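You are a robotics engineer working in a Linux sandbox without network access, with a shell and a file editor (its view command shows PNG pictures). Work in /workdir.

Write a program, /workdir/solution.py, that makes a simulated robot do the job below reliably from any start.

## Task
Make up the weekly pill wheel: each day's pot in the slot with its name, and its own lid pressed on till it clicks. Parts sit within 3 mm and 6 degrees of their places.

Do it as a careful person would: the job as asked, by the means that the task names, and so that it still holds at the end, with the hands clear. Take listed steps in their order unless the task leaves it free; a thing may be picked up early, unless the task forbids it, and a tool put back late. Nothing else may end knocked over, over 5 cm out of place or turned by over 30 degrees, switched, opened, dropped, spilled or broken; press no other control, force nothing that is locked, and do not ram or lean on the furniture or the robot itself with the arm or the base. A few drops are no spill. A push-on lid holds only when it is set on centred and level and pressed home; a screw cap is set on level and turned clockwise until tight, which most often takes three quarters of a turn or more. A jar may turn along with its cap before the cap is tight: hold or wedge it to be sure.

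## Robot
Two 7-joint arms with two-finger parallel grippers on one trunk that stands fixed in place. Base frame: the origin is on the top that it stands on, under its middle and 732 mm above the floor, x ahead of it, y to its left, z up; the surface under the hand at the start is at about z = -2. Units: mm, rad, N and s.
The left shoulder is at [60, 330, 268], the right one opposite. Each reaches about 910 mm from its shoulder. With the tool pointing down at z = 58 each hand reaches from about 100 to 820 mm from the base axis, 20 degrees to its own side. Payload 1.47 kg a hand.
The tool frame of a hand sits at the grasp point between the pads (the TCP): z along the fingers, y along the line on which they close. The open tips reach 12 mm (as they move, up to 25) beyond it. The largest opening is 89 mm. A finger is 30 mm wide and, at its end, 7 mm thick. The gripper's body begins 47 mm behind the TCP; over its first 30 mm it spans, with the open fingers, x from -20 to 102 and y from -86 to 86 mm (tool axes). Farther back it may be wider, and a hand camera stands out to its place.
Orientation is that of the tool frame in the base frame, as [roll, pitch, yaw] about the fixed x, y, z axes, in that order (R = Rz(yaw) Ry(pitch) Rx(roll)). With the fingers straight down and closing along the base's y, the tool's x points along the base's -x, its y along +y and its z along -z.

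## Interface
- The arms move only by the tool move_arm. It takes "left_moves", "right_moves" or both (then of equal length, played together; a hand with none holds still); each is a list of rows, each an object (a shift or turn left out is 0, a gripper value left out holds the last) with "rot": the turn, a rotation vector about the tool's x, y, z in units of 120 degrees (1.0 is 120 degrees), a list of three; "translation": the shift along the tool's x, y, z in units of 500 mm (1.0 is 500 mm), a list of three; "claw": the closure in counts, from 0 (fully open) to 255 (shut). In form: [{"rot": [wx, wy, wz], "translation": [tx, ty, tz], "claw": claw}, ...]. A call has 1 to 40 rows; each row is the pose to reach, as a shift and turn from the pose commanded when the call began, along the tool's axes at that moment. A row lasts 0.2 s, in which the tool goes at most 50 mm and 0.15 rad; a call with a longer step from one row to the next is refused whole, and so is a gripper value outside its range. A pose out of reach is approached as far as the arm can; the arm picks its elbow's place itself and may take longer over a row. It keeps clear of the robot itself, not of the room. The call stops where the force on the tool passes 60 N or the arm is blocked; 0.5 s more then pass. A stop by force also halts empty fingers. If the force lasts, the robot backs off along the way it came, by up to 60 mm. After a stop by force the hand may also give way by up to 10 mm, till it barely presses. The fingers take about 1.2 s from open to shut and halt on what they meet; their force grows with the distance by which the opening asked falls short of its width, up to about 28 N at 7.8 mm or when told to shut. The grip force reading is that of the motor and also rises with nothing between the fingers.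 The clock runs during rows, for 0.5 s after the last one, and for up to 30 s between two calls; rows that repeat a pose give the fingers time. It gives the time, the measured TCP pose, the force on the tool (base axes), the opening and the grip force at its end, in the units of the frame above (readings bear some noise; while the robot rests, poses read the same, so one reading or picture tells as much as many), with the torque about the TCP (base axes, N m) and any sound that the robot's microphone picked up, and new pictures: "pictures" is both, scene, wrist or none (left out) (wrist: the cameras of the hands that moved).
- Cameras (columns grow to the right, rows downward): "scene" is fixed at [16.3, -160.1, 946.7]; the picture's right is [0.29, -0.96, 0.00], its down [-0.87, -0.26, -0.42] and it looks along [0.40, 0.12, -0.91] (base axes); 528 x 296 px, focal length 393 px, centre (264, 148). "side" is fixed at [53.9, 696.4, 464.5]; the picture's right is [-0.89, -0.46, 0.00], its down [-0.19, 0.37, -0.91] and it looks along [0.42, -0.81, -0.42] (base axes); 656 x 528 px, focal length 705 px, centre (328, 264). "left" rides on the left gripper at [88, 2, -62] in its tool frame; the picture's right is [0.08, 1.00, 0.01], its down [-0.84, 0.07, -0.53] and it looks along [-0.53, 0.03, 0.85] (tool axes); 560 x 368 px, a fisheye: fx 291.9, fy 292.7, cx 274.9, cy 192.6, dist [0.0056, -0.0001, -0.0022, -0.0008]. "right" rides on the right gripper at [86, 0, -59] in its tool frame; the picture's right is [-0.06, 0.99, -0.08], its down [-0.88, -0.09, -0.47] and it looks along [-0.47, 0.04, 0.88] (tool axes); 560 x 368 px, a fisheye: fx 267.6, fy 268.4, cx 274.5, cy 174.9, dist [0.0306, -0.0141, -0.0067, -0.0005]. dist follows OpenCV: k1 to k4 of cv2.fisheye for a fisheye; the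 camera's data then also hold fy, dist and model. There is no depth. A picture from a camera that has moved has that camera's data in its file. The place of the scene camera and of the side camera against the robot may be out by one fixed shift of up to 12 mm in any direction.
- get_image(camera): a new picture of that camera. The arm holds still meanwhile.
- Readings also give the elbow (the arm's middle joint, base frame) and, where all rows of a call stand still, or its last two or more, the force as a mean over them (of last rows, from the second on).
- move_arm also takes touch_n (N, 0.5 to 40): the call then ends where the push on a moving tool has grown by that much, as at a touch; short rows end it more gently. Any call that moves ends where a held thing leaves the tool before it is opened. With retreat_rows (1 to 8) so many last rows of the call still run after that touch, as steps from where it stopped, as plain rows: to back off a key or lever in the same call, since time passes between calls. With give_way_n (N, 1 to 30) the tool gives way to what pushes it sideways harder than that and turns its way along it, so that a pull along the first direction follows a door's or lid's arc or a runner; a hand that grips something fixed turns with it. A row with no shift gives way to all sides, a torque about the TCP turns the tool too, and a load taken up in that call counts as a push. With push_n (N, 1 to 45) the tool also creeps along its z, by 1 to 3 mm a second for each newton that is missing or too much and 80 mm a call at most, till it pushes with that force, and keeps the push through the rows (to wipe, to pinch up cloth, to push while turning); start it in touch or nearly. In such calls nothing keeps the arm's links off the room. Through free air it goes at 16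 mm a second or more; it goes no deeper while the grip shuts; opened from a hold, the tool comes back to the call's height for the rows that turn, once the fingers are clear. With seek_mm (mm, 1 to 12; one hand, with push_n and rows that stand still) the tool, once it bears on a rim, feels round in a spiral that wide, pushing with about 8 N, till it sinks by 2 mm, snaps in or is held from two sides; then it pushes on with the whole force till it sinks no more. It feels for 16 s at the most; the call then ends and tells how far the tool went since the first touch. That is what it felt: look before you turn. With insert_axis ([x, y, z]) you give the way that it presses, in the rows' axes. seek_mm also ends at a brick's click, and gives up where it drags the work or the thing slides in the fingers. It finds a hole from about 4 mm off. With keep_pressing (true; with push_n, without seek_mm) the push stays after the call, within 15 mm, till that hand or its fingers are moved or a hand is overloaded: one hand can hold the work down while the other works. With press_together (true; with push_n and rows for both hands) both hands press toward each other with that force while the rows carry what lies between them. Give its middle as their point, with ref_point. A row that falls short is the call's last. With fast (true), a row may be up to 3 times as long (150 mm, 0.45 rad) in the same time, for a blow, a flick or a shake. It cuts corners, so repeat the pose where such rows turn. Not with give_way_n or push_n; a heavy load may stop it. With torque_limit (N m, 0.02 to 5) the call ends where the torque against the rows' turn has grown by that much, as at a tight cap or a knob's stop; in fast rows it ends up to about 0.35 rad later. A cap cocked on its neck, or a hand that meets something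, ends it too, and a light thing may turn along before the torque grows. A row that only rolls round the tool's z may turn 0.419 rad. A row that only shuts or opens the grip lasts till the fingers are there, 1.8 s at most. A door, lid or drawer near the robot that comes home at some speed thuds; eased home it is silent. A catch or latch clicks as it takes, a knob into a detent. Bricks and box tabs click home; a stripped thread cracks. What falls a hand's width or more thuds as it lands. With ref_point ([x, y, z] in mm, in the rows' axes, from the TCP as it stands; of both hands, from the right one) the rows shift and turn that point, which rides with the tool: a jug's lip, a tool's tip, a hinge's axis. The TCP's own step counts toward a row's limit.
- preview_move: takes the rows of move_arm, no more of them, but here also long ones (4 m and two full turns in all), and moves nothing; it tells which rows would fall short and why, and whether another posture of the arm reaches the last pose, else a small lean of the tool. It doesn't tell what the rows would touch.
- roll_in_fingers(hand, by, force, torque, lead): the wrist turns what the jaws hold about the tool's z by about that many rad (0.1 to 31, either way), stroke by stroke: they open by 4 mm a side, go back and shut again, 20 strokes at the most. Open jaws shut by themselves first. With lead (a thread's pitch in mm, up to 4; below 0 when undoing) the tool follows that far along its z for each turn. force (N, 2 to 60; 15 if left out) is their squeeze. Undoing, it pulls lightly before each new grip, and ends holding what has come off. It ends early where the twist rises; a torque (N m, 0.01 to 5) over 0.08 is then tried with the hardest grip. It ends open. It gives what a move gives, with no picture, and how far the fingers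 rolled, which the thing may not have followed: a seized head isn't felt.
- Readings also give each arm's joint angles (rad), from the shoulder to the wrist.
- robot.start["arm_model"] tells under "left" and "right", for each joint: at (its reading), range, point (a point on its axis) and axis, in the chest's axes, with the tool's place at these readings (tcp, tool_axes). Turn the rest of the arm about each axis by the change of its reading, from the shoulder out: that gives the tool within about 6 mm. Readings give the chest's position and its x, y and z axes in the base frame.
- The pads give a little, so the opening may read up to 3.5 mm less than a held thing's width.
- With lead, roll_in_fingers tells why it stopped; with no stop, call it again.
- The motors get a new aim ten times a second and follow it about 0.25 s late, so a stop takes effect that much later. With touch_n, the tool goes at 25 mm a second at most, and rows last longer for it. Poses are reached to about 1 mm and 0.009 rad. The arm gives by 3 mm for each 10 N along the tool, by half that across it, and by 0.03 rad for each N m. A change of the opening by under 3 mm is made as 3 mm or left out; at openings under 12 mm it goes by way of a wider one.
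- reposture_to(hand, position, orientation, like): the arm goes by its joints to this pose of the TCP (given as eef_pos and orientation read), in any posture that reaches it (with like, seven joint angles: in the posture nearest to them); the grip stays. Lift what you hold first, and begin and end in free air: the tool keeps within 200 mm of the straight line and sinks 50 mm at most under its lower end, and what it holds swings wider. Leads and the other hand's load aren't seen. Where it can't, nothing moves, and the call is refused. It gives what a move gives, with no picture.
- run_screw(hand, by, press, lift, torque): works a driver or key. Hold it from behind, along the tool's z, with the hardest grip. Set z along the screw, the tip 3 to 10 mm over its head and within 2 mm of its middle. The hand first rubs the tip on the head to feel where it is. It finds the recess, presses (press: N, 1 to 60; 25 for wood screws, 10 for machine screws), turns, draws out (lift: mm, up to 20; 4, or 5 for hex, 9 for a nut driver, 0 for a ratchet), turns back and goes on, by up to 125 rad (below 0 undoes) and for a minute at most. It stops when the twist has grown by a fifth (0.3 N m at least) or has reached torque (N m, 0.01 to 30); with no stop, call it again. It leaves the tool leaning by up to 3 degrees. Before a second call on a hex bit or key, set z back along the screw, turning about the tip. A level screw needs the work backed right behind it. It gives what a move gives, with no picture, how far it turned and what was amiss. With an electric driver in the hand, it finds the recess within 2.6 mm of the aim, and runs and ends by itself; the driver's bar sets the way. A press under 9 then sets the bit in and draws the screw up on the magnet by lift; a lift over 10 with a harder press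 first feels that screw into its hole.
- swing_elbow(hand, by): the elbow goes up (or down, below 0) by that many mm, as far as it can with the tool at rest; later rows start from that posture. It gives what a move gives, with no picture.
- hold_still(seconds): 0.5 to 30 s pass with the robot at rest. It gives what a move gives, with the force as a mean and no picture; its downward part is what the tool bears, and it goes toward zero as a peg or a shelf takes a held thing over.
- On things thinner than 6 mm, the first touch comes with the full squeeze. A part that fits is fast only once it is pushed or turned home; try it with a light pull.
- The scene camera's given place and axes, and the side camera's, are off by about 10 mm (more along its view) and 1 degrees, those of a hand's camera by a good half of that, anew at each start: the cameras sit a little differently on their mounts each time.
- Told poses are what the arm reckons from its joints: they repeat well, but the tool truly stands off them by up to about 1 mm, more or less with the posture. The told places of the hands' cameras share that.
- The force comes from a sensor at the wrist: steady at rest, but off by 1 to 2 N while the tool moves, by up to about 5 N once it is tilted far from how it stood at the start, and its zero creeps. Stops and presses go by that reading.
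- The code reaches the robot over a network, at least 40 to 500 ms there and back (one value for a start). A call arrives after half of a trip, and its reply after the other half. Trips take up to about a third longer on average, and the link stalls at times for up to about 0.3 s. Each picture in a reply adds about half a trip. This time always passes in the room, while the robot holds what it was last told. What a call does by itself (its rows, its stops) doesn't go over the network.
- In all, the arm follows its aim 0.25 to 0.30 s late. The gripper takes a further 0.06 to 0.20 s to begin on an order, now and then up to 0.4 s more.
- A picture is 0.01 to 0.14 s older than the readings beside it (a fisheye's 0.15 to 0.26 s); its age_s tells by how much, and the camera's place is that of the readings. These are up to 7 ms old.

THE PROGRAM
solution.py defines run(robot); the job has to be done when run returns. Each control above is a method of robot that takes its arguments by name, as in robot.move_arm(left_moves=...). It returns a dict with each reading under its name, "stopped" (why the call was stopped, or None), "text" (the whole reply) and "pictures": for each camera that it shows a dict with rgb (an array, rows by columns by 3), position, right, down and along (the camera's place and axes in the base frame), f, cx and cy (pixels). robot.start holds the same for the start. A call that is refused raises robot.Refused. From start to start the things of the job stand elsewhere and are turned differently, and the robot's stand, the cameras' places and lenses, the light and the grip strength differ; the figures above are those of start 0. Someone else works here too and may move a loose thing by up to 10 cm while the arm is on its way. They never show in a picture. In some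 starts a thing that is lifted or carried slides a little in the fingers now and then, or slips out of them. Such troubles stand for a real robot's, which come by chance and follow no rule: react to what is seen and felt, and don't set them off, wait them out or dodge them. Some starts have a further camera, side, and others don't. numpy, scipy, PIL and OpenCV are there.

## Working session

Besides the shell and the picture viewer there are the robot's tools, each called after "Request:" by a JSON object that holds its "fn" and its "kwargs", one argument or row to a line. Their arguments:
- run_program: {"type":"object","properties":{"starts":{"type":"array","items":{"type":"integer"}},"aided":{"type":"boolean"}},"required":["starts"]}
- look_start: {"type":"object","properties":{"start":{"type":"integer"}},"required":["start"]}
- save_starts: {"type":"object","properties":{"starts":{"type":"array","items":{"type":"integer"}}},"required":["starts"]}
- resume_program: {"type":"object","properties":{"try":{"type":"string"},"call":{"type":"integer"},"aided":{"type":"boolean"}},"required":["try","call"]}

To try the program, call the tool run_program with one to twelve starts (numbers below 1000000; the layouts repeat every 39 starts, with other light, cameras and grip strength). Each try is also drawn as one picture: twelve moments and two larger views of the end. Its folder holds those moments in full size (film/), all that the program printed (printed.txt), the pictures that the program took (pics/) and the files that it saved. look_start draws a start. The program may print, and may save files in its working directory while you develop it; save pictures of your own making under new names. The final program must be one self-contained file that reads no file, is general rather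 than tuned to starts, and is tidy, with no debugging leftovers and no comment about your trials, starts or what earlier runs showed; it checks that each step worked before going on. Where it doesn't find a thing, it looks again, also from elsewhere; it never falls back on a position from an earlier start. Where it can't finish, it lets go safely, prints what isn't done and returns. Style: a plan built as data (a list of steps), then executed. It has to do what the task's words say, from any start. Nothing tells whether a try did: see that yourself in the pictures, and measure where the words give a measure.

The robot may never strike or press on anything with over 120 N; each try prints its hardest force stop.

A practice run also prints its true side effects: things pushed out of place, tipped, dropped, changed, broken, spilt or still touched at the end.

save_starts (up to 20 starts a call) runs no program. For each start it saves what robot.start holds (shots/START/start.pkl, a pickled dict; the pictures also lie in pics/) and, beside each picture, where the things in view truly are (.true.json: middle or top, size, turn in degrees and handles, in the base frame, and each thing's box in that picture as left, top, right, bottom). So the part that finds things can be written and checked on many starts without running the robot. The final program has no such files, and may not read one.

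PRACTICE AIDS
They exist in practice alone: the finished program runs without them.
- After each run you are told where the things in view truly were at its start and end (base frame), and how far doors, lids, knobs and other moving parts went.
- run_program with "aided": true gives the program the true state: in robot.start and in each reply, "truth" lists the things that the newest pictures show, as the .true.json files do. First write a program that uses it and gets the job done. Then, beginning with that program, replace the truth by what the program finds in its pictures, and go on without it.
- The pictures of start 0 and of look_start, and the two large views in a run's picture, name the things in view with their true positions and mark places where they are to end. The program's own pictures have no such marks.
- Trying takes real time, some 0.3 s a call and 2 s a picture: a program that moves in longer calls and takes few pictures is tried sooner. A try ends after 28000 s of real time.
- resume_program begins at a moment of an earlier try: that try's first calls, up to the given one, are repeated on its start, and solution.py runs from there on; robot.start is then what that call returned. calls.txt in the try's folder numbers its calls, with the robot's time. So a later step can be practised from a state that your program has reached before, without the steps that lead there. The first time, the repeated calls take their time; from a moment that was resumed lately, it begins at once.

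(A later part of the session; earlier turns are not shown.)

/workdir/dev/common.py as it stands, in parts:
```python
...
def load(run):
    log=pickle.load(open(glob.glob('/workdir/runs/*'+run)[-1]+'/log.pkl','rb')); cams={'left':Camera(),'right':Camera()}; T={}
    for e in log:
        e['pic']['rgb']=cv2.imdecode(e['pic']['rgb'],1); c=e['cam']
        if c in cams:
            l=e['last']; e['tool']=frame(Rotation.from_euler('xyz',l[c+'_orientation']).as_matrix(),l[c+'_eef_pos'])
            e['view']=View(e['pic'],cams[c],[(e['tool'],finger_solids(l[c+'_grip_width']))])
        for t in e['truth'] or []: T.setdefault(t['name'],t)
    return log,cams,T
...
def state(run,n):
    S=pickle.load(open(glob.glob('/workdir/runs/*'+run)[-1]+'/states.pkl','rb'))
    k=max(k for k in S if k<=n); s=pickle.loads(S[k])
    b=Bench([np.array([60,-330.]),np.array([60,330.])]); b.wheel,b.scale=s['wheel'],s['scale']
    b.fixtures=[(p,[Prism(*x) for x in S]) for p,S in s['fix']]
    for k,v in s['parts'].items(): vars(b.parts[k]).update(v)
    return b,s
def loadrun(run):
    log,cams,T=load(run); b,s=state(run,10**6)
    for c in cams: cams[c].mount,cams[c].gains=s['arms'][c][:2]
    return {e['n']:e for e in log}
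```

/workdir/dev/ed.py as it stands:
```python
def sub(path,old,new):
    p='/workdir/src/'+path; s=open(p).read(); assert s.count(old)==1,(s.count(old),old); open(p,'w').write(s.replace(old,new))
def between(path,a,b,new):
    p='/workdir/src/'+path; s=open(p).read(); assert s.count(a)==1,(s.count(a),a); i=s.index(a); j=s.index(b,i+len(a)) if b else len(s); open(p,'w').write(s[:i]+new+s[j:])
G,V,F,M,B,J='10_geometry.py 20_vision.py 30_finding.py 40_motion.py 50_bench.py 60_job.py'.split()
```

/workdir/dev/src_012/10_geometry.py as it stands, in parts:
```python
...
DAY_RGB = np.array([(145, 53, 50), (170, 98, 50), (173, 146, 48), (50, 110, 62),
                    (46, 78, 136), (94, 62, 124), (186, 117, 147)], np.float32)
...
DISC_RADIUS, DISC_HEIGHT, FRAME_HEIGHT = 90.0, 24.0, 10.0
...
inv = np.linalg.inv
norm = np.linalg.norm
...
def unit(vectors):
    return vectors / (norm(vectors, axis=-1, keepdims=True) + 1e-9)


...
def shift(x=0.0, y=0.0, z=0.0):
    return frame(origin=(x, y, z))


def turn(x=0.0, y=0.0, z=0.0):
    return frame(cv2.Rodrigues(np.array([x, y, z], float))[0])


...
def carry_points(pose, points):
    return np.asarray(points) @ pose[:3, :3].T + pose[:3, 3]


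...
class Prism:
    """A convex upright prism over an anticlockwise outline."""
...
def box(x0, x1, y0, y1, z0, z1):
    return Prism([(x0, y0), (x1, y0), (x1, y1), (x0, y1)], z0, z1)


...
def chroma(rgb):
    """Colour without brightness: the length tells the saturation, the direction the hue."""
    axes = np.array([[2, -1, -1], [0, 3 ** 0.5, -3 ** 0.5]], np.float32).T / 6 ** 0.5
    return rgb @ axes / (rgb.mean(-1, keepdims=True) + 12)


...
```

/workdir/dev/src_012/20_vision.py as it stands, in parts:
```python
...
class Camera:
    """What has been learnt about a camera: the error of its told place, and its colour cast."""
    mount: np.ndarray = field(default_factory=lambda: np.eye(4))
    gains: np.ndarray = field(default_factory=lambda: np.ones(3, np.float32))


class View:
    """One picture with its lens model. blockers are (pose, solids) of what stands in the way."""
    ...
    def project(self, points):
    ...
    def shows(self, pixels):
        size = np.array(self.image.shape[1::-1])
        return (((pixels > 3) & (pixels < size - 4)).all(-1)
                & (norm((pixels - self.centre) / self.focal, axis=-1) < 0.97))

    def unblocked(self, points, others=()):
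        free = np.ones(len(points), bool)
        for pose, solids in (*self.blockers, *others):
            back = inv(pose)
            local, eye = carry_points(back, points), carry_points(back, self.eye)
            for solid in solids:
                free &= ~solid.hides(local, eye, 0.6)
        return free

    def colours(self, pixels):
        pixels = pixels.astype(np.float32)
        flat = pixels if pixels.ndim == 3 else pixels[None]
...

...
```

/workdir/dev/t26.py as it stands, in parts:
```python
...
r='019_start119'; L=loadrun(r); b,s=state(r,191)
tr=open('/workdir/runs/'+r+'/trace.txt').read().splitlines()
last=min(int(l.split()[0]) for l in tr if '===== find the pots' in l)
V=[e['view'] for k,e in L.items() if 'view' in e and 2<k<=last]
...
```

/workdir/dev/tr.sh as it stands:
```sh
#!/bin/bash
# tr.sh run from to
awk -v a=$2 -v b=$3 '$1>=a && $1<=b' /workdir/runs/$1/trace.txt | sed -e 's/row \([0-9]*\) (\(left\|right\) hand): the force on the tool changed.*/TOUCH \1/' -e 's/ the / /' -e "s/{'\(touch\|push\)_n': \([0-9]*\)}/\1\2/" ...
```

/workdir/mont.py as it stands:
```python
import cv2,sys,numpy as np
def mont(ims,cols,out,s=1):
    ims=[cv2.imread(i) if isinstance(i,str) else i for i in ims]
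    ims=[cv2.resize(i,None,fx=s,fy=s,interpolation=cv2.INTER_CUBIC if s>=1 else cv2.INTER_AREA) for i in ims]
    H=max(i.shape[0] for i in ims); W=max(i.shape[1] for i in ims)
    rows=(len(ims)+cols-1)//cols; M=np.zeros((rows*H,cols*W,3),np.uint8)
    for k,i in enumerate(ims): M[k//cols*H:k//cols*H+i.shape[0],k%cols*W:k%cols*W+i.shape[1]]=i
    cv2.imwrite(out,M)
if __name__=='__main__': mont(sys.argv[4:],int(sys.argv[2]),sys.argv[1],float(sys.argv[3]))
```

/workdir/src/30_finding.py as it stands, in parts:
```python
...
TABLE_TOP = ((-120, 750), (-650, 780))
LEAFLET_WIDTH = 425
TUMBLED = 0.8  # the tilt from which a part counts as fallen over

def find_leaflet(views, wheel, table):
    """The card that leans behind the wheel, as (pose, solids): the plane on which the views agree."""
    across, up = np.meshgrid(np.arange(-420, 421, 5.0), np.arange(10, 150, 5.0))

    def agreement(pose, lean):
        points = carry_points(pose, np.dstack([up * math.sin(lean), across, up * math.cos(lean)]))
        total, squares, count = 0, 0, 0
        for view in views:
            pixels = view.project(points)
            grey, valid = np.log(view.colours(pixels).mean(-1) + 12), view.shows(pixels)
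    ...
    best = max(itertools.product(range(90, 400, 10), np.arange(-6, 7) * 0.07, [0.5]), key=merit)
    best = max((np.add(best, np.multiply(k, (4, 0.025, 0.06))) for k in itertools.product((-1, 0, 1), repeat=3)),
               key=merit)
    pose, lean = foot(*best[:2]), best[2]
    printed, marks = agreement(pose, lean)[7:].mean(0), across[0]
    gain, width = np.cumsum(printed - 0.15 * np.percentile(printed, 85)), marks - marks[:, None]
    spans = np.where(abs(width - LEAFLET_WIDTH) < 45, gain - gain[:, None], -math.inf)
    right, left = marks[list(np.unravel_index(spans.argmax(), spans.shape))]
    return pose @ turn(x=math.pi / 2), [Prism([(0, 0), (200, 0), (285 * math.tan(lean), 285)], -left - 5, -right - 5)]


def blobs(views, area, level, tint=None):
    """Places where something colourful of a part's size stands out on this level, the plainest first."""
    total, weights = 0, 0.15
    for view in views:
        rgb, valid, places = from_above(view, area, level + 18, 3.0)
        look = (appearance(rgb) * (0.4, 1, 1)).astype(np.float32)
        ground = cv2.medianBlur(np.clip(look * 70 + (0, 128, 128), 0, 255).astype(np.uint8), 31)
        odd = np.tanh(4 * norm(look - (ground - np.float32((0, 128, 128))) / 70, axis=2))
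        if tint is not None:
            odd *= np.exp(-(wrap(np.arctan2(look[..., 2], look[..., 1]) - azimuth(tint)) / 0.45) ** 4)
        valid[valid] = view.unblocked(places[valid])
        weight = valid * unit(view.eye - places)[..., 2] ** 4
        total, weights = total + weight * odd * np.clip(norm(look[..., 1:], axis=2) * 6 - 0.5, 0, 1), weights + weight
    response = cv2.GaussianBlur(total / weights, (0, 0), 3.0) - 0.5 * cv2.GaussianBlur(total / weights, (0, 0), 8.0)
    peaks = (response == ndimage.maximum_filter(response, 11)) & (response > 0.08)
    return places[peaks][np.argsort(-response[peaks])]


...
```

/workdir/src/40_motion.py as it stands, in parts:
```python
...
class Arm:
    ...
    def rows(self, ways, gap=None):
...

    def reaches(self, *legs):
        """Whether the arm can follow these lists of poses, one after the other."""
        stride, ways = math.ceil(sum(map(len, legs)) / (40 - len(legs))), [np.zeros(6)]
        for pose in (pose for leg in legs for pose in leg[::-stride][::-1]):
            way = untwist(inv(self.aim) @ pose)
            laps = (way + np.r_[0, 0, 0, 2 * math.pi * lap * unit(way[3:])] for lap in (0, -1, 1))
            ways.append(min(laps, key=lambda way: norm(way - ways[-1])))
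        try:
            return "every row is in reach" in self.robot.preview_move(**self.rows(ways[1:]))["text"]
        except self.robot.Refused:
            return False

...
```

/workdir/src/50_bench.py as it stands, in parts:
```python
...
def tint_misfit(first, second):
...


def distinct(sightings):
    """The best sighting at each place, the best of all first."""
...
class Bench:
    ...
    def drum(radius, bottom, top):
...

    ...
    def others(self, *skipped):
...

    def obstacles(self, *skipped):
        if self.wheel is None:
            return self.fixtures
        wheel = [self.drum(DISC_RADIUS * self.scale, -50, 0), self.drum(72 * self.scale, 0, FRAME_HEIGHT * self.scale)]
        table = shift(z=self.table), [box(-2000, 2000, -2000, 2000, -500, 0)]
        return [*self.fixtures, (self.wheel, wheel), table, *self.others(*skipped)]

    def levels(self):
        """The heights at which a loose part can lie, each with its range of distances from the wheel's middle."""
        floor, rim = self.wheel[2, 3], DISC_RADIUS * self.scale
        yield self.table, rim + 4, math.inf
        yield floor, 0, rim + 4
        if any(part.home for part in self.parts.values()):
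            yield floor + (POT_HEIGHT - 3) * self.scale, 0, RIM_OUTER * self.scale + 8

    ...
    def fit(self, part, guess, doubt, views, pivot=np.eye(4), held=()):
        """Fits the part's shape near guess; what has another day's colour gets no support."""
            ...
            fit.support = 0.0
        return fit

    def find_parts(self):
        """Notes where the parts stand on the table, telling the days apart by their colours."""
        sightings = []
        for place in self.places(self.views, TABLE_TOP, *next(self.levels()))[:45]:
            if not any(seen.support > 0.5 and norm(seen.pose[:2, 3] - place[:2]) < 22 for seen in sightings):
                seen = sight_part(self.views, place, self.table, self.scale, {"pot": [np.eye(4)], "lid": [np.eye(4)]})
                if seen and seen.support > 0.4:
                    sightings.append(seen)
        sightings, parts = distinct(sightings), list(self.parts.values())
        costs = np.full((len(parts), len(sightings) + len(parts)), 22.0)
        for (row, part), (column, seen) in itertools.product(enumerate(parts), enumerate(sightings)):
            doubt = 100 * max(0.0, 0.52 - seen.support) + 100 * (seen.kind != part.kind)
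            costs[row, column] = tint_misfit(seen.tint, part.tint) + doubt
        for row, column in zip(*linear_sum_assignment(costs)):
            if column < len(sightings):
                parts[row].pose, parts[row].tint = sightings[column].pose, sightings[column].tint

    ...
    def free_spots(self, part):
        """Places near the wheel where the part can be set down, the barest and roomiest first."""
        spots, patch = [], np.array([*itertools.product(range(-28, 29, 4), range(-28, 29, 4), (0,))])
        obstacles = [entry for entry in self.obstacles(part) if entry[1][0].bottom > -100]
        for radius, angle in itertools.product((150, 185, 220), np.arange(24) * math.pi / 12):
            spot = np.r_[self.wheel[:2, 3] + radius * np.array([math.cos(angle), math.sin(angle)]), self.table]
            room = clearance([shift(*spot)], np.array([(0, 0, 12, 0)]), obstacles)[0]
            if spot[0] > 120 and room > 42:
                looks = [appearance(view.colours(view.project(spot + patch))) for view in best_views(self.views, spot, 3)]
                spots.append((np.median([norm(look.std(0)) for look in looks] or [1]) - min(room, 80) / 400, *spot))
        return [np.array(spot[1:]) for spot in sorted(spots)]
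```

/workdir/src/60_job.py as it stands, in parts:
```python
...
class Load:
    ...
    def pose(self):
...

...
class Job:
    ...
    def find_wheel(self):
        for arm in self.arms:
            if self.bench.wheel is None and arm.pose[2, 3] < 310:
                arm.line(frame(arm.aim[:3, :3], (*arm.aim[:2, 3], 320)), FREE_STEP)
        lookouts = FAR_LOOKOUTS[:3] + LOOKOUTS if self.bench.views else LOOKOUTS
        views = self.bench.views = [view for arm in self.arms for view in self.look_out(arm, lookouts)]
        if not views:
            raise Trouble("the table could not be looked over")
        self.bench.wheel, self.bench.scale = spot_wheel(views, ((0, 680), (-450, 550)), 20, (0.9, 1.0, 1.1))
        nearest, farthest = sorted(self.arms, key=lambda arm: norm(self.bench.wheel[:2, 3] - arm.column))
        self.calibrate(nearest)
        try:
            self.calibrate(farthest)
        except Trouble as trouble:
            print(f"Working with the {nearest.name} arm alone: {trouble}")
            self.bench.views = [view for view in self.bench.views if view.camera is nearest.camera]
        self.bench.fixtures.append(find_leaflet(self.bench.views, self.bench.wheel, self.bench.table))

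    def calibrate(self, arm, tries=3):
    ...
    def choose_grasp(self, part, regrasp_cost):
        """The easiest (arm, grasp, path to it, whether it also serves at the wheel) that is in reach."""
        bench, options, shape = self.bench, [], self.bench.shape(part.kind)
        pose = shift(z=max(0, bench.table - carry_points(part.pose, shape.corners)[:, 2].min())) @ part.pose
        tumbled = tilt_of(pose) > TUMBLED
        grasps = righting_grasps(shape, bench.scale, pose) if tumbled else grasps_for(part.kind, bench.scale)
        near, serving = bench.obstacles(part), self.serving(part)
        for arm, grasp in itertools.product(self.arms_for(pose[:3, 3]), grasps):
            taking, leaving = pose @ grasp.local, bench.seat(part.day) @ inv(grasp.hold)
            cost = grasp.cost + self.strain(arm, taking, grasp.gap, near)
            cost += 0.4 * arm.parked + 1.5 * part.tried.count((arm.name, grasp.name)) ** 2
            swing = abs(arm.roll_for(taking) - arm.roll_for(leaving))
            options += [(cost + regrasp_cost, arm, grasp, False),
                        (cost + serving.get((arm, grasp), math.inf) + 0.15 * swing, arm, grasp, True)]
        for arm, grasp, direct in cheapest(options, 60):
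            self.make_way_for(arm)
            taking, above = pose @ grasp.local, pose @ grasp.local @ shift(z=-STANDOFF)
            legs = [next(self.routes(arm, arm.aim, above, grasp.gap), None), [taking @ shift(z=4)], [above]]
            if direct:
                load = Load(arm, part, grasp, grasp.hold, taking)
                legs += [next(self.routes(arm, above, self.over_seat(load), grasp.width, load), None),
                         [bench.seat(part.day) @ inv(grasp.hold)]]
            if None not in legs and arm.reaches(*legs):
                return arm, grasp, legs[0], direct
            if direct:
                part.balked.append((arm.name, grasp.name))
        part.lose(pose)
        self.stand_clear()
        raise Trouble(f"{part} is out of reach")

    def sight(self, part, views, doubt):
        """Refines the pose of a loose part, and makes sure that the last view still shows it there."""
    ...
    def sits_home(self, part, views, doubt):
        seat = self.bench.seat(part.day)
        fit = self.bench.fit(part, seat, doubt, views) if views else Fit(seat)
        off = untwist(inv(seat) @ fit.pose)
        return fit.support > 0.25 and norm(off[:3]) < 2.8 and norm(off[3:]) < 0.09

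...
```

View /workdir/v/tops.png

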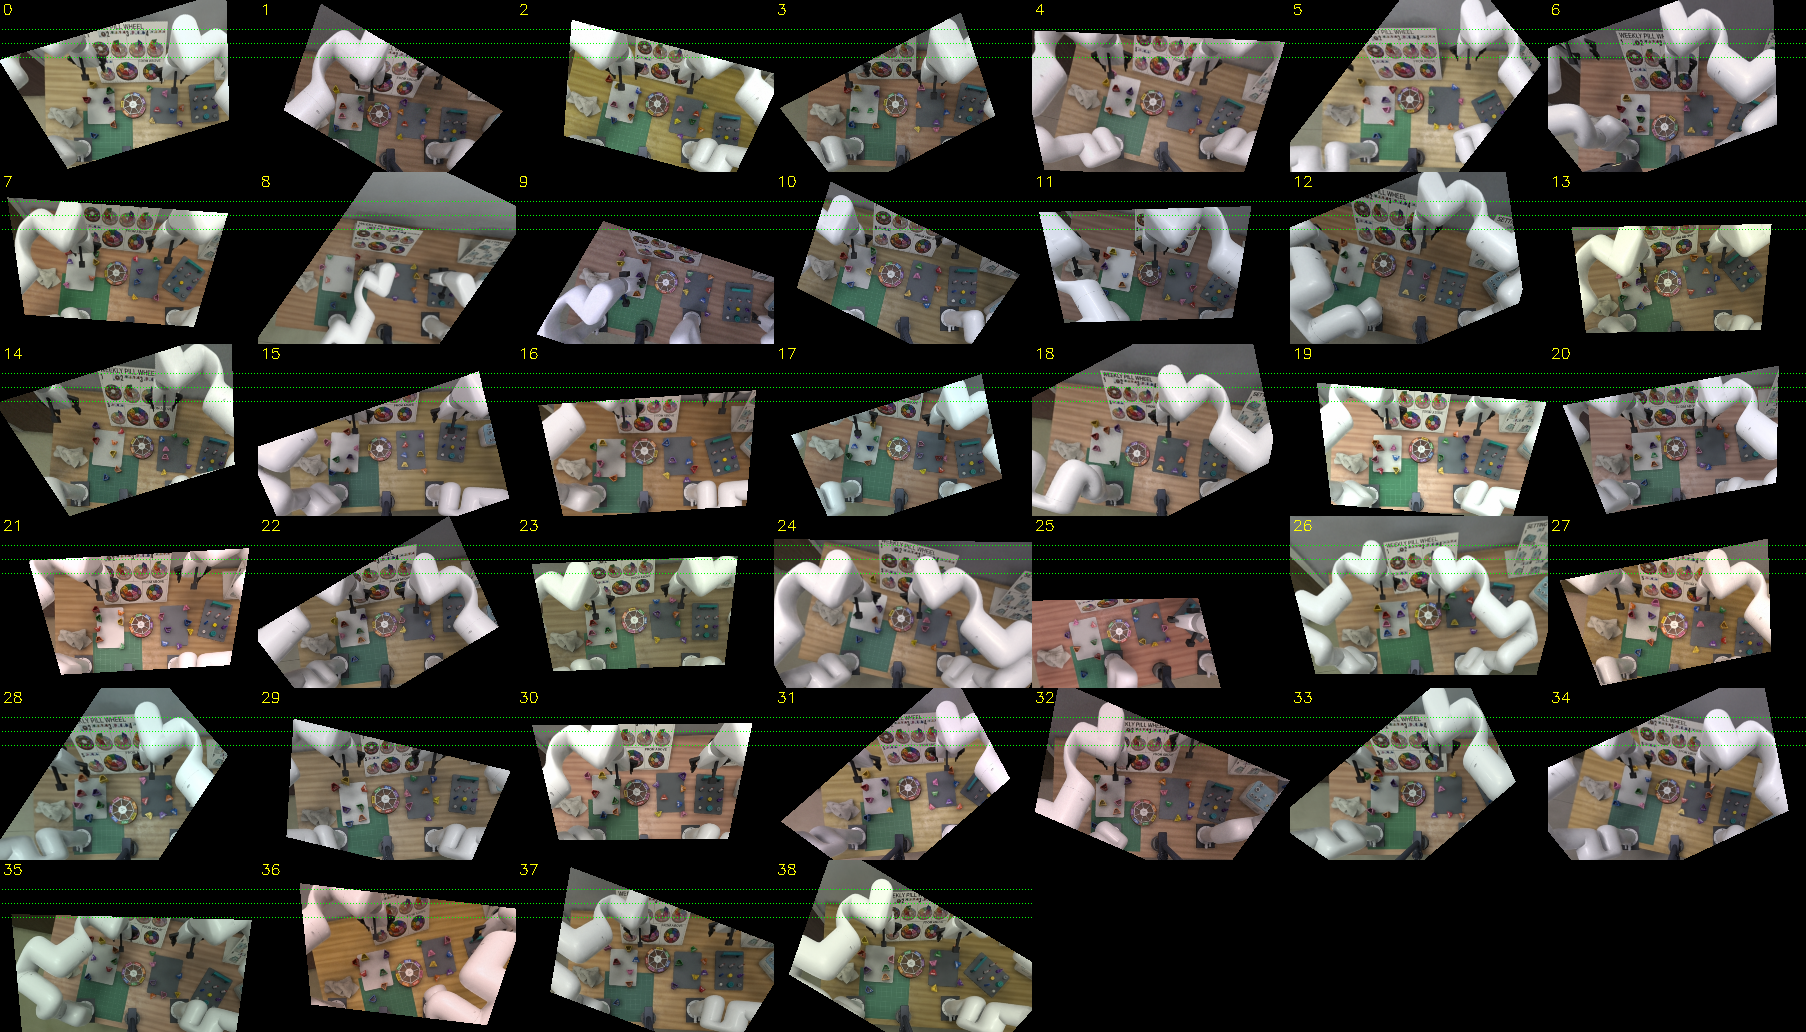

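```bash
cd /workdir/dev && cat > t28.py <<'E'
from common import *
ims={}; D=[]
for r in sorted(glob.glob('/workdir/runs/01[1289]_*'))[::-1]:
    n=int(r.split('start')[1])%39; r=r.split('/')[-1]
    if n in ims: continue
    L=loadrun(r)
    tr=open('/workdir/runs/'+r+'/trace.txt').read().splitlines()
    last=min(int(l.split()[0]) for l in tr if '===== find the pots' in l)
    b,s=state(r,last)
    V=[e['view'] for k,e in L.items() if 'view' in e and 2<k<=last]
    F=find_leaflet(V,b.wheel,b.table)[0]@turn(x=-math.pi/2)
    ys,xs=np.meshgrid(np.arange(700,-700,-5.),np.arange(400,-200,-5.)); P=carry_points(F,np.dstack([xs,ys,0*xs]))
    best=np.zeros(xs.shape); im=np.zeros((*xs.shape,3))
    for v in V:
        px=v.project(P); w=v.shows(px)*unit(v.eye-P)[...,2]; m=w>best; im[m]=v.colours(px)[m]; best[m]=w[m]
    im=np.clip(im*1.3,0,255).astype(np.uint8)[...,::-1].copy()
    for x in (0,100,200,300): im[int((400-x)/5),::4]=(0,255,0)
    cv2.putText(im,str(n),(2,14),0,.5,(0,255,255),1); ims[n]=im
    Q=np.array([carry_points(inv(F),p.pose[:3,3]) for p in b.parts.values() if p.pose is not None])
    D.append((n,round(Q[:,0].max()),round(Q[:,1].min()),round(Q[:,1].max())))
print(sorted(D))
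ims=[ims[k] for k in sorted(ims)]; ims+=[ims[0]*0]*6
cv2.imwrite('/workdir/v/tops.png',np.vstack([np.hstack(ims[k:k+6]) for k in range(0,len(ims)-6,6)]))
E
OMP_NUM_THREADS=1 python3 t28.py
```

```text
Traceback (most recent call last):
  File "/workdir/dev/t28.py", line 20, in <module>
    D.append((n,round(Q[:,0].max()),round(Q[:,1].min()),round(Q[:,1].max())))
                      ~^^^^^
IndexError: too many indices for array: array is 1-dimensional, but 2 were indexed
```

View /workdir/v/tops.png

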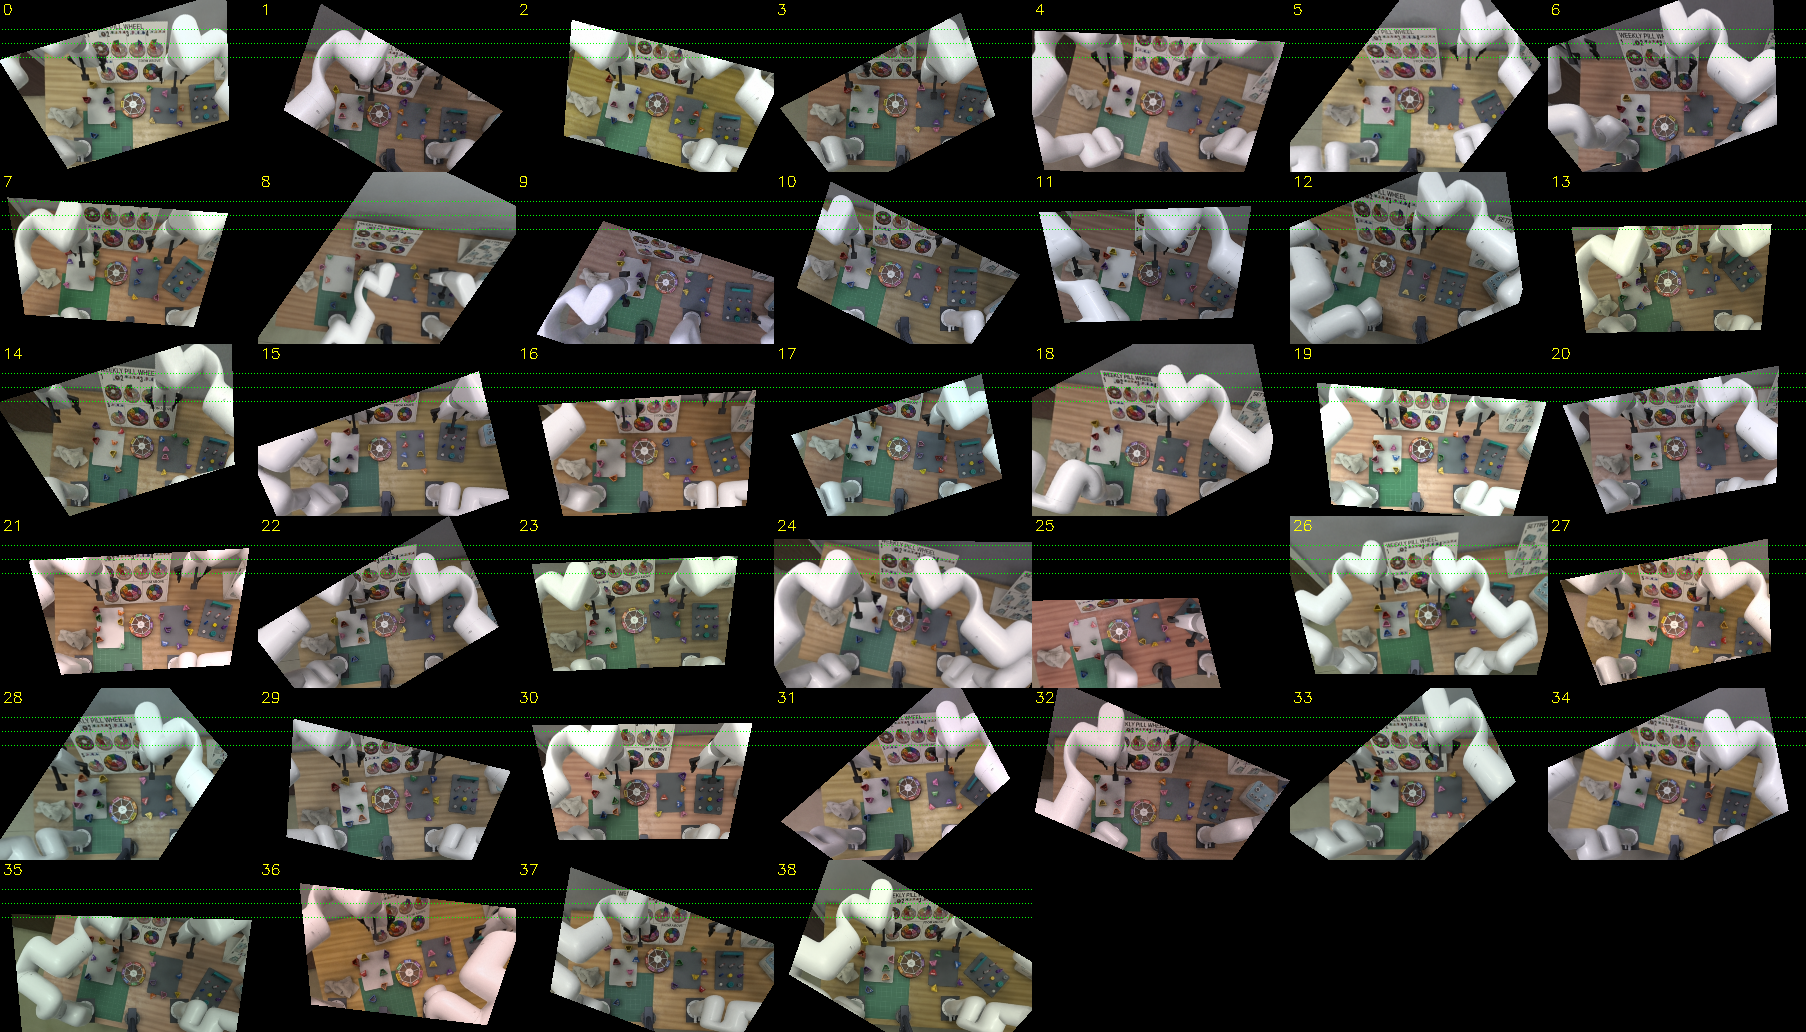

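```bash
cd /workdir/dev && sed -i 's/    D.append((n,round/    if len(Q): D.append((n,round/' t28.py && OMP_NUM_THREADS=1 python3 t28.py
```

```text
[(0, -11, -331, 325), (1, -18, -349, 300), (2, 181, -369, 319), (3, -69, -343, 337), (4, -31, -402, 291), (5, -12, -344, 331), (6, -14, -354, 312), (7, -35, -311, 327), (8, -56, -375, 310), (9, -14, -348, 310), (10, -18, -379, 310), (11, -56, -377, 284), (12, -40, -369, 273), (13, -42, -311, 344), (14, -12, -346, 314), (15, -60, -299, 367), (16, -66, -332, 351), (18, -46, -367, 276), (19, -3, -338, 318), (20, -18, -354, 335), (23, -39, -307, 358), (25, -58, -292, 390), (26, -41, -278, 357), (27, -22, -350, 301), (28, -29, -327, 320), (29, -12, -331, 351), (30, -49, -327, 339), (31, -60, -339, 310), (32, -54, -342, 329), (33, -6, -362, 322), (34, 19, -326, 326), (35, -41, -376, 301), (36, -58, -234, 408), (37, -26, -334, 352), (38, 4, -325, 337)]
```

View /workdir/v/tops.png

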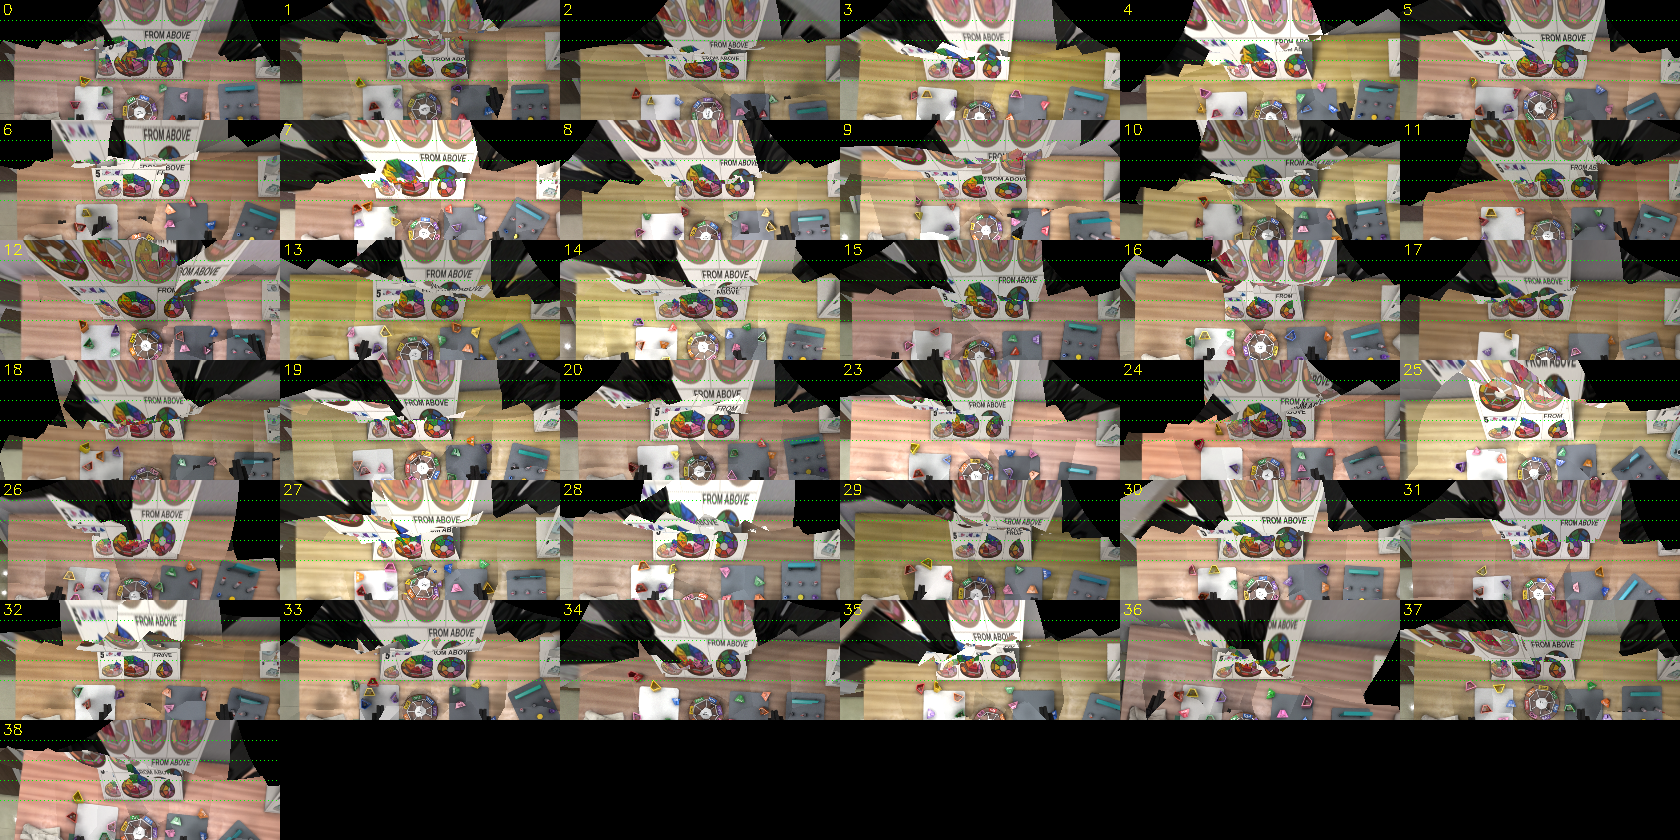

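```bash
cd /workdir && dev/tr.sh 019_start123 148 222 170 | grep -v ' fit '; echo; dev/tr.sh 019_start122 240 256 170 | grep -v ' fit ';  echo; dev/tr.sh 019_start119 366 387 170 | grep -E 'Sunday|wheel'
```

```text
148 256  move l 1  [0.13 -0.19 -0.40] F [-0.10 -0.30 -0.20] gap 6.4   
150 258  wheel 0.4 [209.90 86.55 25.82 0.00 0.00 64.93]
150 258 ===== seat Friday pot real 512
151 258  grasp left ('corners', 1, 0, -0.45) False [178.30 336.31 40.67] tilt 1
156 268  move l 12 touch4 [-0.00 -0.04 -10.53] F [1.00 -0.60 -0.30] gap 64.0   
156 268 PRINT Trying to seat Friday pot: the fingers did not get down round the Friday pot
158 270  noreach l left hand would fall short: row 3 (row 3: arm would meet the robot's body; short by 17.0 mm and 0.0 rad; another posture of the arm reaches the last po
159 270  noreach l left hand would fall short: row 2 (row 2: arm would meet the robot's body; short by 13.0 mm and 0.0 rad; another posture of the arm reaches the last po
160 270  noreach l left hand would fall short: row 15 (row 15: arm would meet the robot's body; short by 18.0 mm and 0.0 rad; another posture of the arm reaches the last 
161 270  noreach l left hand would fall short: row 13 (row 13: arm would meet the robot's body; short by 17.0 mm and 0.0 rad; another posture of the arm reaches the last 
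164 274  noreach r right hand would fall short: row 22, 23 (row 22: arm would meet the robot's body; short by 47.0 mm and 0.0 rad; another posture of the arm reaches the 
165 274  grasp right ('corners', 1, 0, -0.3) False [178.49 335.24 40.25] tilt 0
166 279  move r 21  [1.38 1.10 2.39] F [0.40 0.10 -0.30] gap 62.8   
167 280  move r 1  [1.06 -0.13 0.50] F [0.40 0.50 -0.20] gap 62.8   
171 284  move r 11 touch4 [0.50 0.83 -11.55] F [0.20 0.10 -0.30] gap 62.8   
171 284 PRINT Trying to seat Friday pot: the fingers did not get down round the Friday pot
174 292  move r 21  [0.93 -0.76 -1.80] F [0.40 0.20 -0.10] gap 0.0   
180 297  search Friday pot 2 [('178 336 40 1', np.float64(0.71))]
181 297  grasp left ('corners', 1, 0, -0.3) False [178.15 336.22 39.93] tilt 1
186 305  move l 12 touch4 [0.77 0.50 -14.35] F [0.40 0.00 0.00] gap 63.2   
186 305 PRINT Trying to seat Friday pot: the fingers did not get down round the Friday pot
193 311  search Friday pot 2 [('178 336 40 0', np.float64(0.72))]
194 311  grasp left ('corners', 1, 0, -0.45) False [177.90 335.99 39.82] tilt 0
199 318  move l 12 touch4 [0.06 0.79 -9.05] F [0.60 -0.60 -0.30] gap 63.6   
199 318 PRINT Trying to seat Friday pot: the fingers did not get down round the Friday pot
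206 325  search Friday pot 2 [('178 336 40 1', np.float64(0.65))]
207 325  grasp left ('body', 0, -0.15, 0.6) False [178.34 336.31 39.78] tilt 1
212 335  move l 11 touch4 [1.70 -0.17 -2.65] F [0.10 -0.30 -0.10] gap 48.8  TOUCH 12
213 337  move l 1  [0.17 -0.40 -0.95] F [-0.10 -0.20 0.10] gap 38.4   
214 339  set aside
216 339  set down 422 143 33 0 lean 34
218 347  move l 20 touch3 [4.99 -0.34 -7.52] F [-0.80 -0.50 -0.10] gap 38.0  TOUCH 18
219 349  move l 1  [0.26 -0.52 -0.67] F [-0.70 -0.50 0.10] gap 48.8   
221 351  grasp left ('wall', 0, 0, 0) True [422.57 143.77 37.45] tilt 0

240 424  move l 1  [0.10 -0.27 -2.92] F [0.60 0.10 -0.20] gap 23.2   
241 426  move l 5  [-1.33 -0.59 4.14] F [0.60 -0.10 0.00] gap 23.2   
241 426 ===== click Tuesday lid on real 787
242 426  noreach l left hand would fall short: row 11, 13 (row 11: arm would meet the other arm; short by 13.0 mm and 0.052 rad; another posture of the arm reaches the la
243 426  grasp left ('ends', 0, 0, 0) True [211.13 -228.39 8.51] tilt 16
246 431  move l 4  [3.86 -1.09 -53.67] F [0.70 -0.30 0.10] gap 23.2   
246 431 PRINT Trying to click Tuesday lid on: the left arm fell short of its goal
249 438  move l 18  [0.66 -2.21 5.60] F [0.10 -0.10 0.10] gap 0.0   
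250 439  move l 1  [-0.13 -0.69 0.10] F [0.50 -0.10 0.10] gap 0.0   
251 439  grasp right ('ends', 0, 0, -0.3) False [211.31 -228.91 7.31] tilt 17
256 447  move r 8 touch4 [0.45 -0.38 0.41] F [0.20 0.10 -0.10] gap 22.7   

371 666  wheel 0.3 [368.31 -86.66 21.51 -0.00 -0.00 -115.82]
371 666  fit Sunday lid [0.01 0.07 0.01 -0.07 -0.05 -0.12] 0.24 214
371 666 PRINT Trying to check finished wheel: the Sunday lid has clicked, but is not seen in its place
377 672  wheel 0.2 [368.40 -86.60 21.49 -0.00 -0.00 -115.75]
377 672  fit Sunday lid [-0.24 0.13 0.15 -0.03 -0.03 -0.04] 0.25 214
377 672 PRINT Trying to check finished wheel: the Sunday lid has clicked, but is not seen in its place
379 677 ===== check finished wheel real 1182
385 683  wheel 0.2 [368.25 -86.71 21.32 -0.00 -0.00 -115.77]
385 683  fit Sunday lid [-0.70 0.42 0.27 -0.01 0.02 0.13] 0.26 214
387 688 PRINT The pill wheel is made up.
```

```bash
cd /workdir/dev && python3 - <<'E'
import json,glob,math
out=[]
for n in range(39):
    T={}
    for f in glob.glob('/workdir/shots/%d/pics/*.true.json'%n):
        J=json.load(open(f)); J=J if isinstance(J,list) else J.get('things') or J.get('truth')
        for t in J: T[t['name']]=t
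    w=T.get('pill wheel base')
    if not w: continue
    d=lambda t: math.dist(t['centre'][:2],w['centre'][:2])
    P=[d(t) for k,t in T.items() if k.endswith(('day pot','day lid'))]
    O=[(round(d(t)),k,round(t['size'][2])) for k,t in T.items() if not k.endswith(('day pot','day lid')) and 'wheel' not in k and 'centre' in t and t['size'][2]>62]
    print(n,round(max(P)),sorted(O)[:3])
E
```

```text
0 351 []
1 342 []
2 367 []
3 352 []
4 352 []
5 390 []
6 378 []
7 365 []
8 368 []
9 364 []
10 348 []
11 374 []
12 379 []
13 340 []
14 351 []
15 368 []
16 352 []
17 345 []Traceback (most recent call last):
  File "<stdin>", line 12, in <module>
KeyError: 'size'
```

```bash
cd /workdir/dev && cat > e10.py <<'E'
from ed import *
sub(V,'''    """What has been learnt about a camera: the error of its told place, and its colour cast."""
''','''    """What has been learnt about a camera: the error of its told place, its colour cast, what blocks its sight."""
''')
sub(V,'''np.ones(3, np.float32))

''','''np.ones(3, np.float32))
    screens: tuple = ()

''')
sub(V,"in (*self.blockers, *others):","in (*self.camera.screens, *self.blockers, *others):")
sub(F,'''LEAFLET_WIDTH = 425
''','''WORK_RADIUS = 520  # how far from the wheel a part may lie
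LEAFLET_WIDTH, LEAFLET_HEIGHT, WALL_BEHIND = 425, 285, 150
''')
sub(F,'''    """The card that leans behind the wheel, as (pose, solids): the plane on which the views agree."""''',
'''    """The card that leans behind the wheel, found as the plane on which the views agree, and the wall behind it."""''')
between(F,"    return pose @ turn(x=math.pi / 2), [Prism","\n\n\ndef blobs",'''    card = Prism([(0, 0), (200, 0), (LEAFLET_HEIGHT * math.tan(lean), LEAFLET_HEIGHT)], -left - 5, -right - 5)
    return pose @ turn(x=math.pi / 2), [card, box(WALL_BEHIND, 2000, -2000, 2000, -2000, 2000)]''')
sub(J,'''        self.bench.fixtures.append(find_leaflet(self.bench.views, self.bench.wheel, self.bench.table))
''','''        leaflet = find_leaflet(self.bench.views, self.bench.wheel, self.bench.table)
        self.bench.fixtures.append(leaflet)
        for arm in self.arms:
            arm.camera.screens = (leaflet,)
''')
sub(B,"yield self.table, rim + 4, math.inf","yield self.table, rim + 4, WORK_RADIUS")
between(B,"    def obstacles(","    def levels",'''    def things(self, *skipped):
        wheel = [self.drum(DISC_RADIUS * self.scale, -50, 0), self.drum(72 * self.scale, 0, FRAME_HEIGHT * self.scale)]
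        return [*self.fixtures, (self.wheel, wheel), *self.others(*skipped)]

    def obstacles(self, *skipped):
        if self.wheel is None:
            return self.fixtures
        return [(shift(z=self.table), [box(-2000, 2000, -2000, 2000, -500, 0)]), *self.things(*skipped)]

''')
sub(B,'''        obstacles = [entry for entry in self.obstacles(part) if entry[1][0].bottom > -100]
''','''        things = self.things(part)
''')
sub(B,"np.array([(0, 0, 12, 0)]), obstacles)[0]","np.array([(0, 0, 12, 0)]), things)[0]")
sub(B,"doubt = 100 * max(0.0, 0.52 - seen.support) + 100 * (seen.kind != part.kind)","doubt = np.interp(seen.support, (0.4, 0.52, 0.7), (14, 3, 0)) + 100 * (seen.kind != part.kind)")
sub(B,"len(parts)), 22.0)","len(parts)), 23.0)")
sub(M,'''    def reaches(self, *legs):''','''    def reaches(self, *legs, gap=None):''')
sub(M,"self.rows(ways[1:]))","self.rows(ways[1:], gap))")
sub(J,"arm.reaches(*legs):","arm.reaches(*legs, gap=grasp.gap):")
sub(J,'''            cost += 0.4 * arm.parked + 1.5 * part.tried.count((arm.name, grasp.name)) ** 2
''','''            alike = [name for hand, name in part.tried if hand == arm.name and name[:2] == grasp.name[:2]]
            cost += 0.4 * arm.parked + len(alike) ** 2 + alike.count(grasp.name)
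''')
sub(J,"        return fit.support > 0.25 and norm(off[:3])",'''        return fit.support > (0.25 if part.kind == "pot" else 0.18) and norm(off[:3])''')
E
python3 e10.py; cat t14.py; cat x_tumble.py | head -40
```

```text
from common import *
import re
rec=[]; _s=sight_part
def sight_part(*a,**k):
    r=_s(*a,**k); rec.append(r); return r
import common; common.sight_part=sight_part
for run in sys.argv[1:]:
    L=loadrun(run); tr=[l for l in open('/workdir/runs/%s/trace.txt'%run) if 'find the pots' in l][0]; n=int(tr.split()[0])
    b,s=state(run,n)
    for p in b.parts.values(): p.pose=None; p.tint=chroma(DAY_RGB[p.day])
    b.views=[e['view'] for k,e in L.items() if 2<k<=n]; rec.clear(); t=time.time(); b.find_parts()
    R=distinct([r for r in rec if r]); true=[r for r in R if any(p.pose is r.pose for p in b.parts.values())]
    print(run,'%.0fs'%(time.time()-t),len(true),'true',['%.2f'%r.support for r in true[-4:]],'false',['%.2f %s'%(r.support,r.pose[:2,3].round()) for r in R if not any(r is x for x in true)][:3],flush=True)

def resume(robot):
    job=Job(robot); job.work_through(PLAN[:2]); b=job.bench
    def tip(key,lean,way,height):
        part=b.parts[key]; job.recover(); job.pick_up(part,6); load=job.load; arm=load.arm; corners=b.shape(part.kind).corners; opts=[]
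        for rank,spot in enumerate(b.free_spots(part)):
            for yaw in np.arange(8)*math.pi/4:
                tool=turn(z=yaw)@turn(lean*math.cos(way),lean*math.sin(way))@inv(load.hold)
                tool=shift(*spot)@shift(z=height-carry_points(tool@load.hold,corners)[:,2].min())@tool
                opts.append((job.strain(arm,tool,load.grasp.gap+12,b.obstacles(part))+.1*rank+abs(spot[1]-arm.side*100)/100+abs(spot[0]-400)/20,tool))
        for tool, in cheapest(opts,40):
            path=next(job.routes(arm,arm.aim,shift(z=60)@tool,arm.gap,load),None)
            if path and arm.reaches(path,[tool]):
                say('TIP',key); arm.go(path); arm.line(tool); arm.grip(load.grasp.gap+8); arm.line(arm.aim@shift(z=-30)); job.let_go(); part.lose(part.pose); return
        say('no tip',key); job.set_aside()
    for day in (0,1,4):
        part=b.parts['lid',day]
        try: tip(('lid',day),1.55,(0,4,1,5,3,7,2)[day]*math.pi/4,70); job.recover(); job.find_again(part)
        except Trouble as t: say('tip trouble',t)
    undone = job.work_through(PLAN[2:])
    for _ in range(2):
        if undone:
            undone = job.work_through([step for step in PLAN if step.title in undone or step.closing])
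    print(undone)
```

```bash
cd /workdir/dev && cat > t29.py <<'E'
from common import *
rec=[]; _s=sight_part
def sight_part(*a,**k):
    r=_s(*a,**k); rec.append(r); return r
import common; common.sight_part=sight_part
for run in sys.argv[1:]:
    L=loadrun(run); tr=[l for l in open('/workdir/runs/%s/trace.txt'%run) if 'find the pots' in l][0]; n=int(tr.split()[0])
    b,s=state(run,n); old={k:p.pose for k,p in b.parts.items()}
    for p in b.parts.values(): p.pose=None; p.tint=chroma(DAY_RGB[p.day])
    b.views=[e['view'] for k,e in L.items() if 2<k<=n]
    leaf=find_leaflet(b.views,b.wheel,b.table); b.fixtures[-1]=leaf
    for v in b.views: v.camera.screens=(leaf,)
    rec.clear(); t=time.time(); b.find_parts()
    R=distinct([r for r in rec if r]); true=[r for r in R if any(p.pose is r.pose for p in b.parts.values())]
    false=[r for r in R if not any(r is x for x in true)]
    diff=[(str(p),None if p.pose is None else p.pose[:2,3].round(),None if old[k] is None else old[k][:2,3].round()) for k,p in b.parts.items() if p.pose is None or old[k] is None or norm((p.pose-old[k])[:3,3])>6]
    print(run,'%.0fs'%(time.time()-t),len(true),'true',' '.join('%.2f'%r.support for r in true[-2:]),'tint %.1f'%max(tint_misfit(p.tint,chroma(DAY_RGB[p.day])) for p in b.parts.values()),'false',['%.2f %s %.0f'%(r.support,r.pose[:2,3].round(),min(tint_misfit(r.tint,chroma(c)) for c in DAY_RGB)) for r in false if r.support>.36][:3],diff[:3],flush=True)
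E
R=($(ls ../runs | grep -E '^01[1289]_')); (OMP_NUM_THREADS=1 python3 t29.py ${R[@]:0:24} > o1.txt 2>&1 &  OMP_NUM_THREADS=1 python3 t29.py ${R[@]:24} > o2.txt 2>&1; wait); cat o1.txt o2.txt
```

```text
Still running in the background as job /tmp/bash_jobs.1000/337e0e5f8c5f (pid 6765).
```

```bash
cd /workdir/dev && cat o1.txt o2.txt | sed 's/array//g; s/_start/_/' | cut -c1-200
```

```text
011_78 20s 14 true 0.55 0.48 tint 2.8 false ['0.38 [76. -8.] 3'] []
011_80 20s 14 true 0.54 0.53 tint 2.1 false ['0.37 [158. 310.] 5'] []
011_81 19s 14 true 0.52 0.50 tint 3.2 false [] []
011_82 19s 14 true 0.52 0.47 tint 2.2 false ['0.38 [ 96. 451.] 16'] []
011_83 20s 14 true 0.52 0.49 tint 3.0 false [] [('the Monday pot', ([470., 161.]), None), ('the Tuesday pot', ([385., 340.]), None), ('the Wednesday pot', ([521., 371.]), None)]
011_84 19s 14 true 0.61 0.56 tint 1.8 false [] []
011_85 21s 14 true 0.55 0.51 tint 1.3 false [] []
011_86 18s 14 true 0.52 0.51 tint 1.8 false ['0.37 [ 58. 469.] 5', '0.37 [ 32. 447.] 9'] []
011_87 19s 14 true 0.48 0.44 tint 3.3 false [] []
011_88 21s 14 true 0.49 0.48 tint 1.9 false [] []
011_90 20s 14 true 0.50 0.44 tint 1.5 false ['0.38 [112. 665.] 10'] []
011_94 18s 14 true 0.49 0.46 tint 1.6 false [] []
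012_103 21s 14 true 0.48 0.47 tint 1.1 false [] []
012_105 20s 14 true 0.63 0.55 tint 1.2 false [] []
012_110 20s 14 true 0.54 0.53 tint 2.9 false [] []
012_78 21s 14 true 0.53 0.49 tint 2.9 false ['0.37 [77. -9.] 3'] []
012_89 18s 14 true 0.51 0.51 tint 1.9 false ['0.37 [ 37. 176.] 9'] []
012_91 18s 14 true 0.49 0.48 tint 1.1 false [] []
012_92 20s 14 true 0.56 0.56 tint 2.6 false [] []
012_93 20s 14 true 0.51 0.48 tint 1.3 false ['0.37 [61. 36.] 15'] []
012_95 19s 13 true 0.50 0.46 tint 2.3 false ['0.40 [563. -54.] 2'] [('the Monday pot', ([ 276., -258.]), None), ('the Tuesday pot', ([237., 219.]), None), ('the Wednesday pot', ([495., 189.]), None)]
012_96 18s 14 true 0.49 0.48 tint 3.3 false [] []
012_97 18s 14 true 0.57 0.45 tint 2.3 false [] []
012_98 17s 14 true 0.50 0.47 tint 4.1 false [] []
018_101 20s 14 true 0.58 0.47 tint 1.5 false [] []
018_102 20s 14 true 0.47 0.40 tint 0.7 false ['0.49 [ 520. -200.] 1', '0.40 [158. 378.] 12', '0.37 [23. 86.] 12'] [('the Monday pot', ([569., 294.]), None), ('the Tuesday pot', ([342., 163.]), None), 
018_104 21s 14 true 0.51 0.46 tint 0.9 false [] []
018_106 18s 14 true 0.54 0.51 tint 1.3 false [] []
018_107 18s 14 true 0.54 0.54 tint 2.9 false ['0.46 [164. 354.] 6'] []
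018_108 20s 14 true 0.56 0.43 tint 3.5 false [] []
018_109 18s 14 true 0.50 0.47 tint 6.0 false [] []
018_111 20s 14 true 0.52 0.46 tint 1.4 false [] []
018_112 21s 14 true 0.60 0.52 tint 2.4 false ['0.36 [382. 421.] 12'] []
018_113 20s 14 true 0.56 0.56 tint 0.5 false ['0.37 [157. 375.] 12'] []
018_114 17s 14 true 0.53 0.43 tint 2.5 false [] []
018_142 18s 14 true 0.54 0.53 tint 2.3 false [] []
019_115 20s 14 true 0.57 0.51 tint 1.3 false [] []
019_116 18s 14 true 0.52 0.42 tint 1.2 false [] []
019_117 15s 14 true 0.57 0.55 tint 2.5 false [] []
019_118 19s 14 true 0.52 0.50 tint 1.1 false [] []
019_119 18s 14 true 0.57 0.48 tint 1.3 false ['0.44 [ 525. -243.] 2'] [('the Monday lid', ([ 314., -360.]), ([763., 108.]))]
019_120 19s 14 true 0.55 0.54 tint 1.6 false [] []
019_121 20s 14 true 0.51 0.50 tint 3.1 false [] []
019_122 18s 14 true 0.47 0.44 tint 2.3 false [] []
019_123 20s 14 true 0.52 0.43 tint 0.5 false [] []
019_124 20s 14 true 0.55 0.50 tint 2.9 false ['0.38 [ 67. 476.] 5', '0.37 [323. 455.] 7'] []
019_141 18s 14 true 0.53 0.53 tint 1.4 false ['0.40 [157. 378.] 1', '0.37 [20. 85.] 1'] [('the Monday pot', ([570., 294.]), None), ('the Tuesday pot', ([343., 162.]), None), ('the Wednesday pot', ([62
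019_151 19s 14 true 0.54 0.51 tint 2.2 false [] []
```

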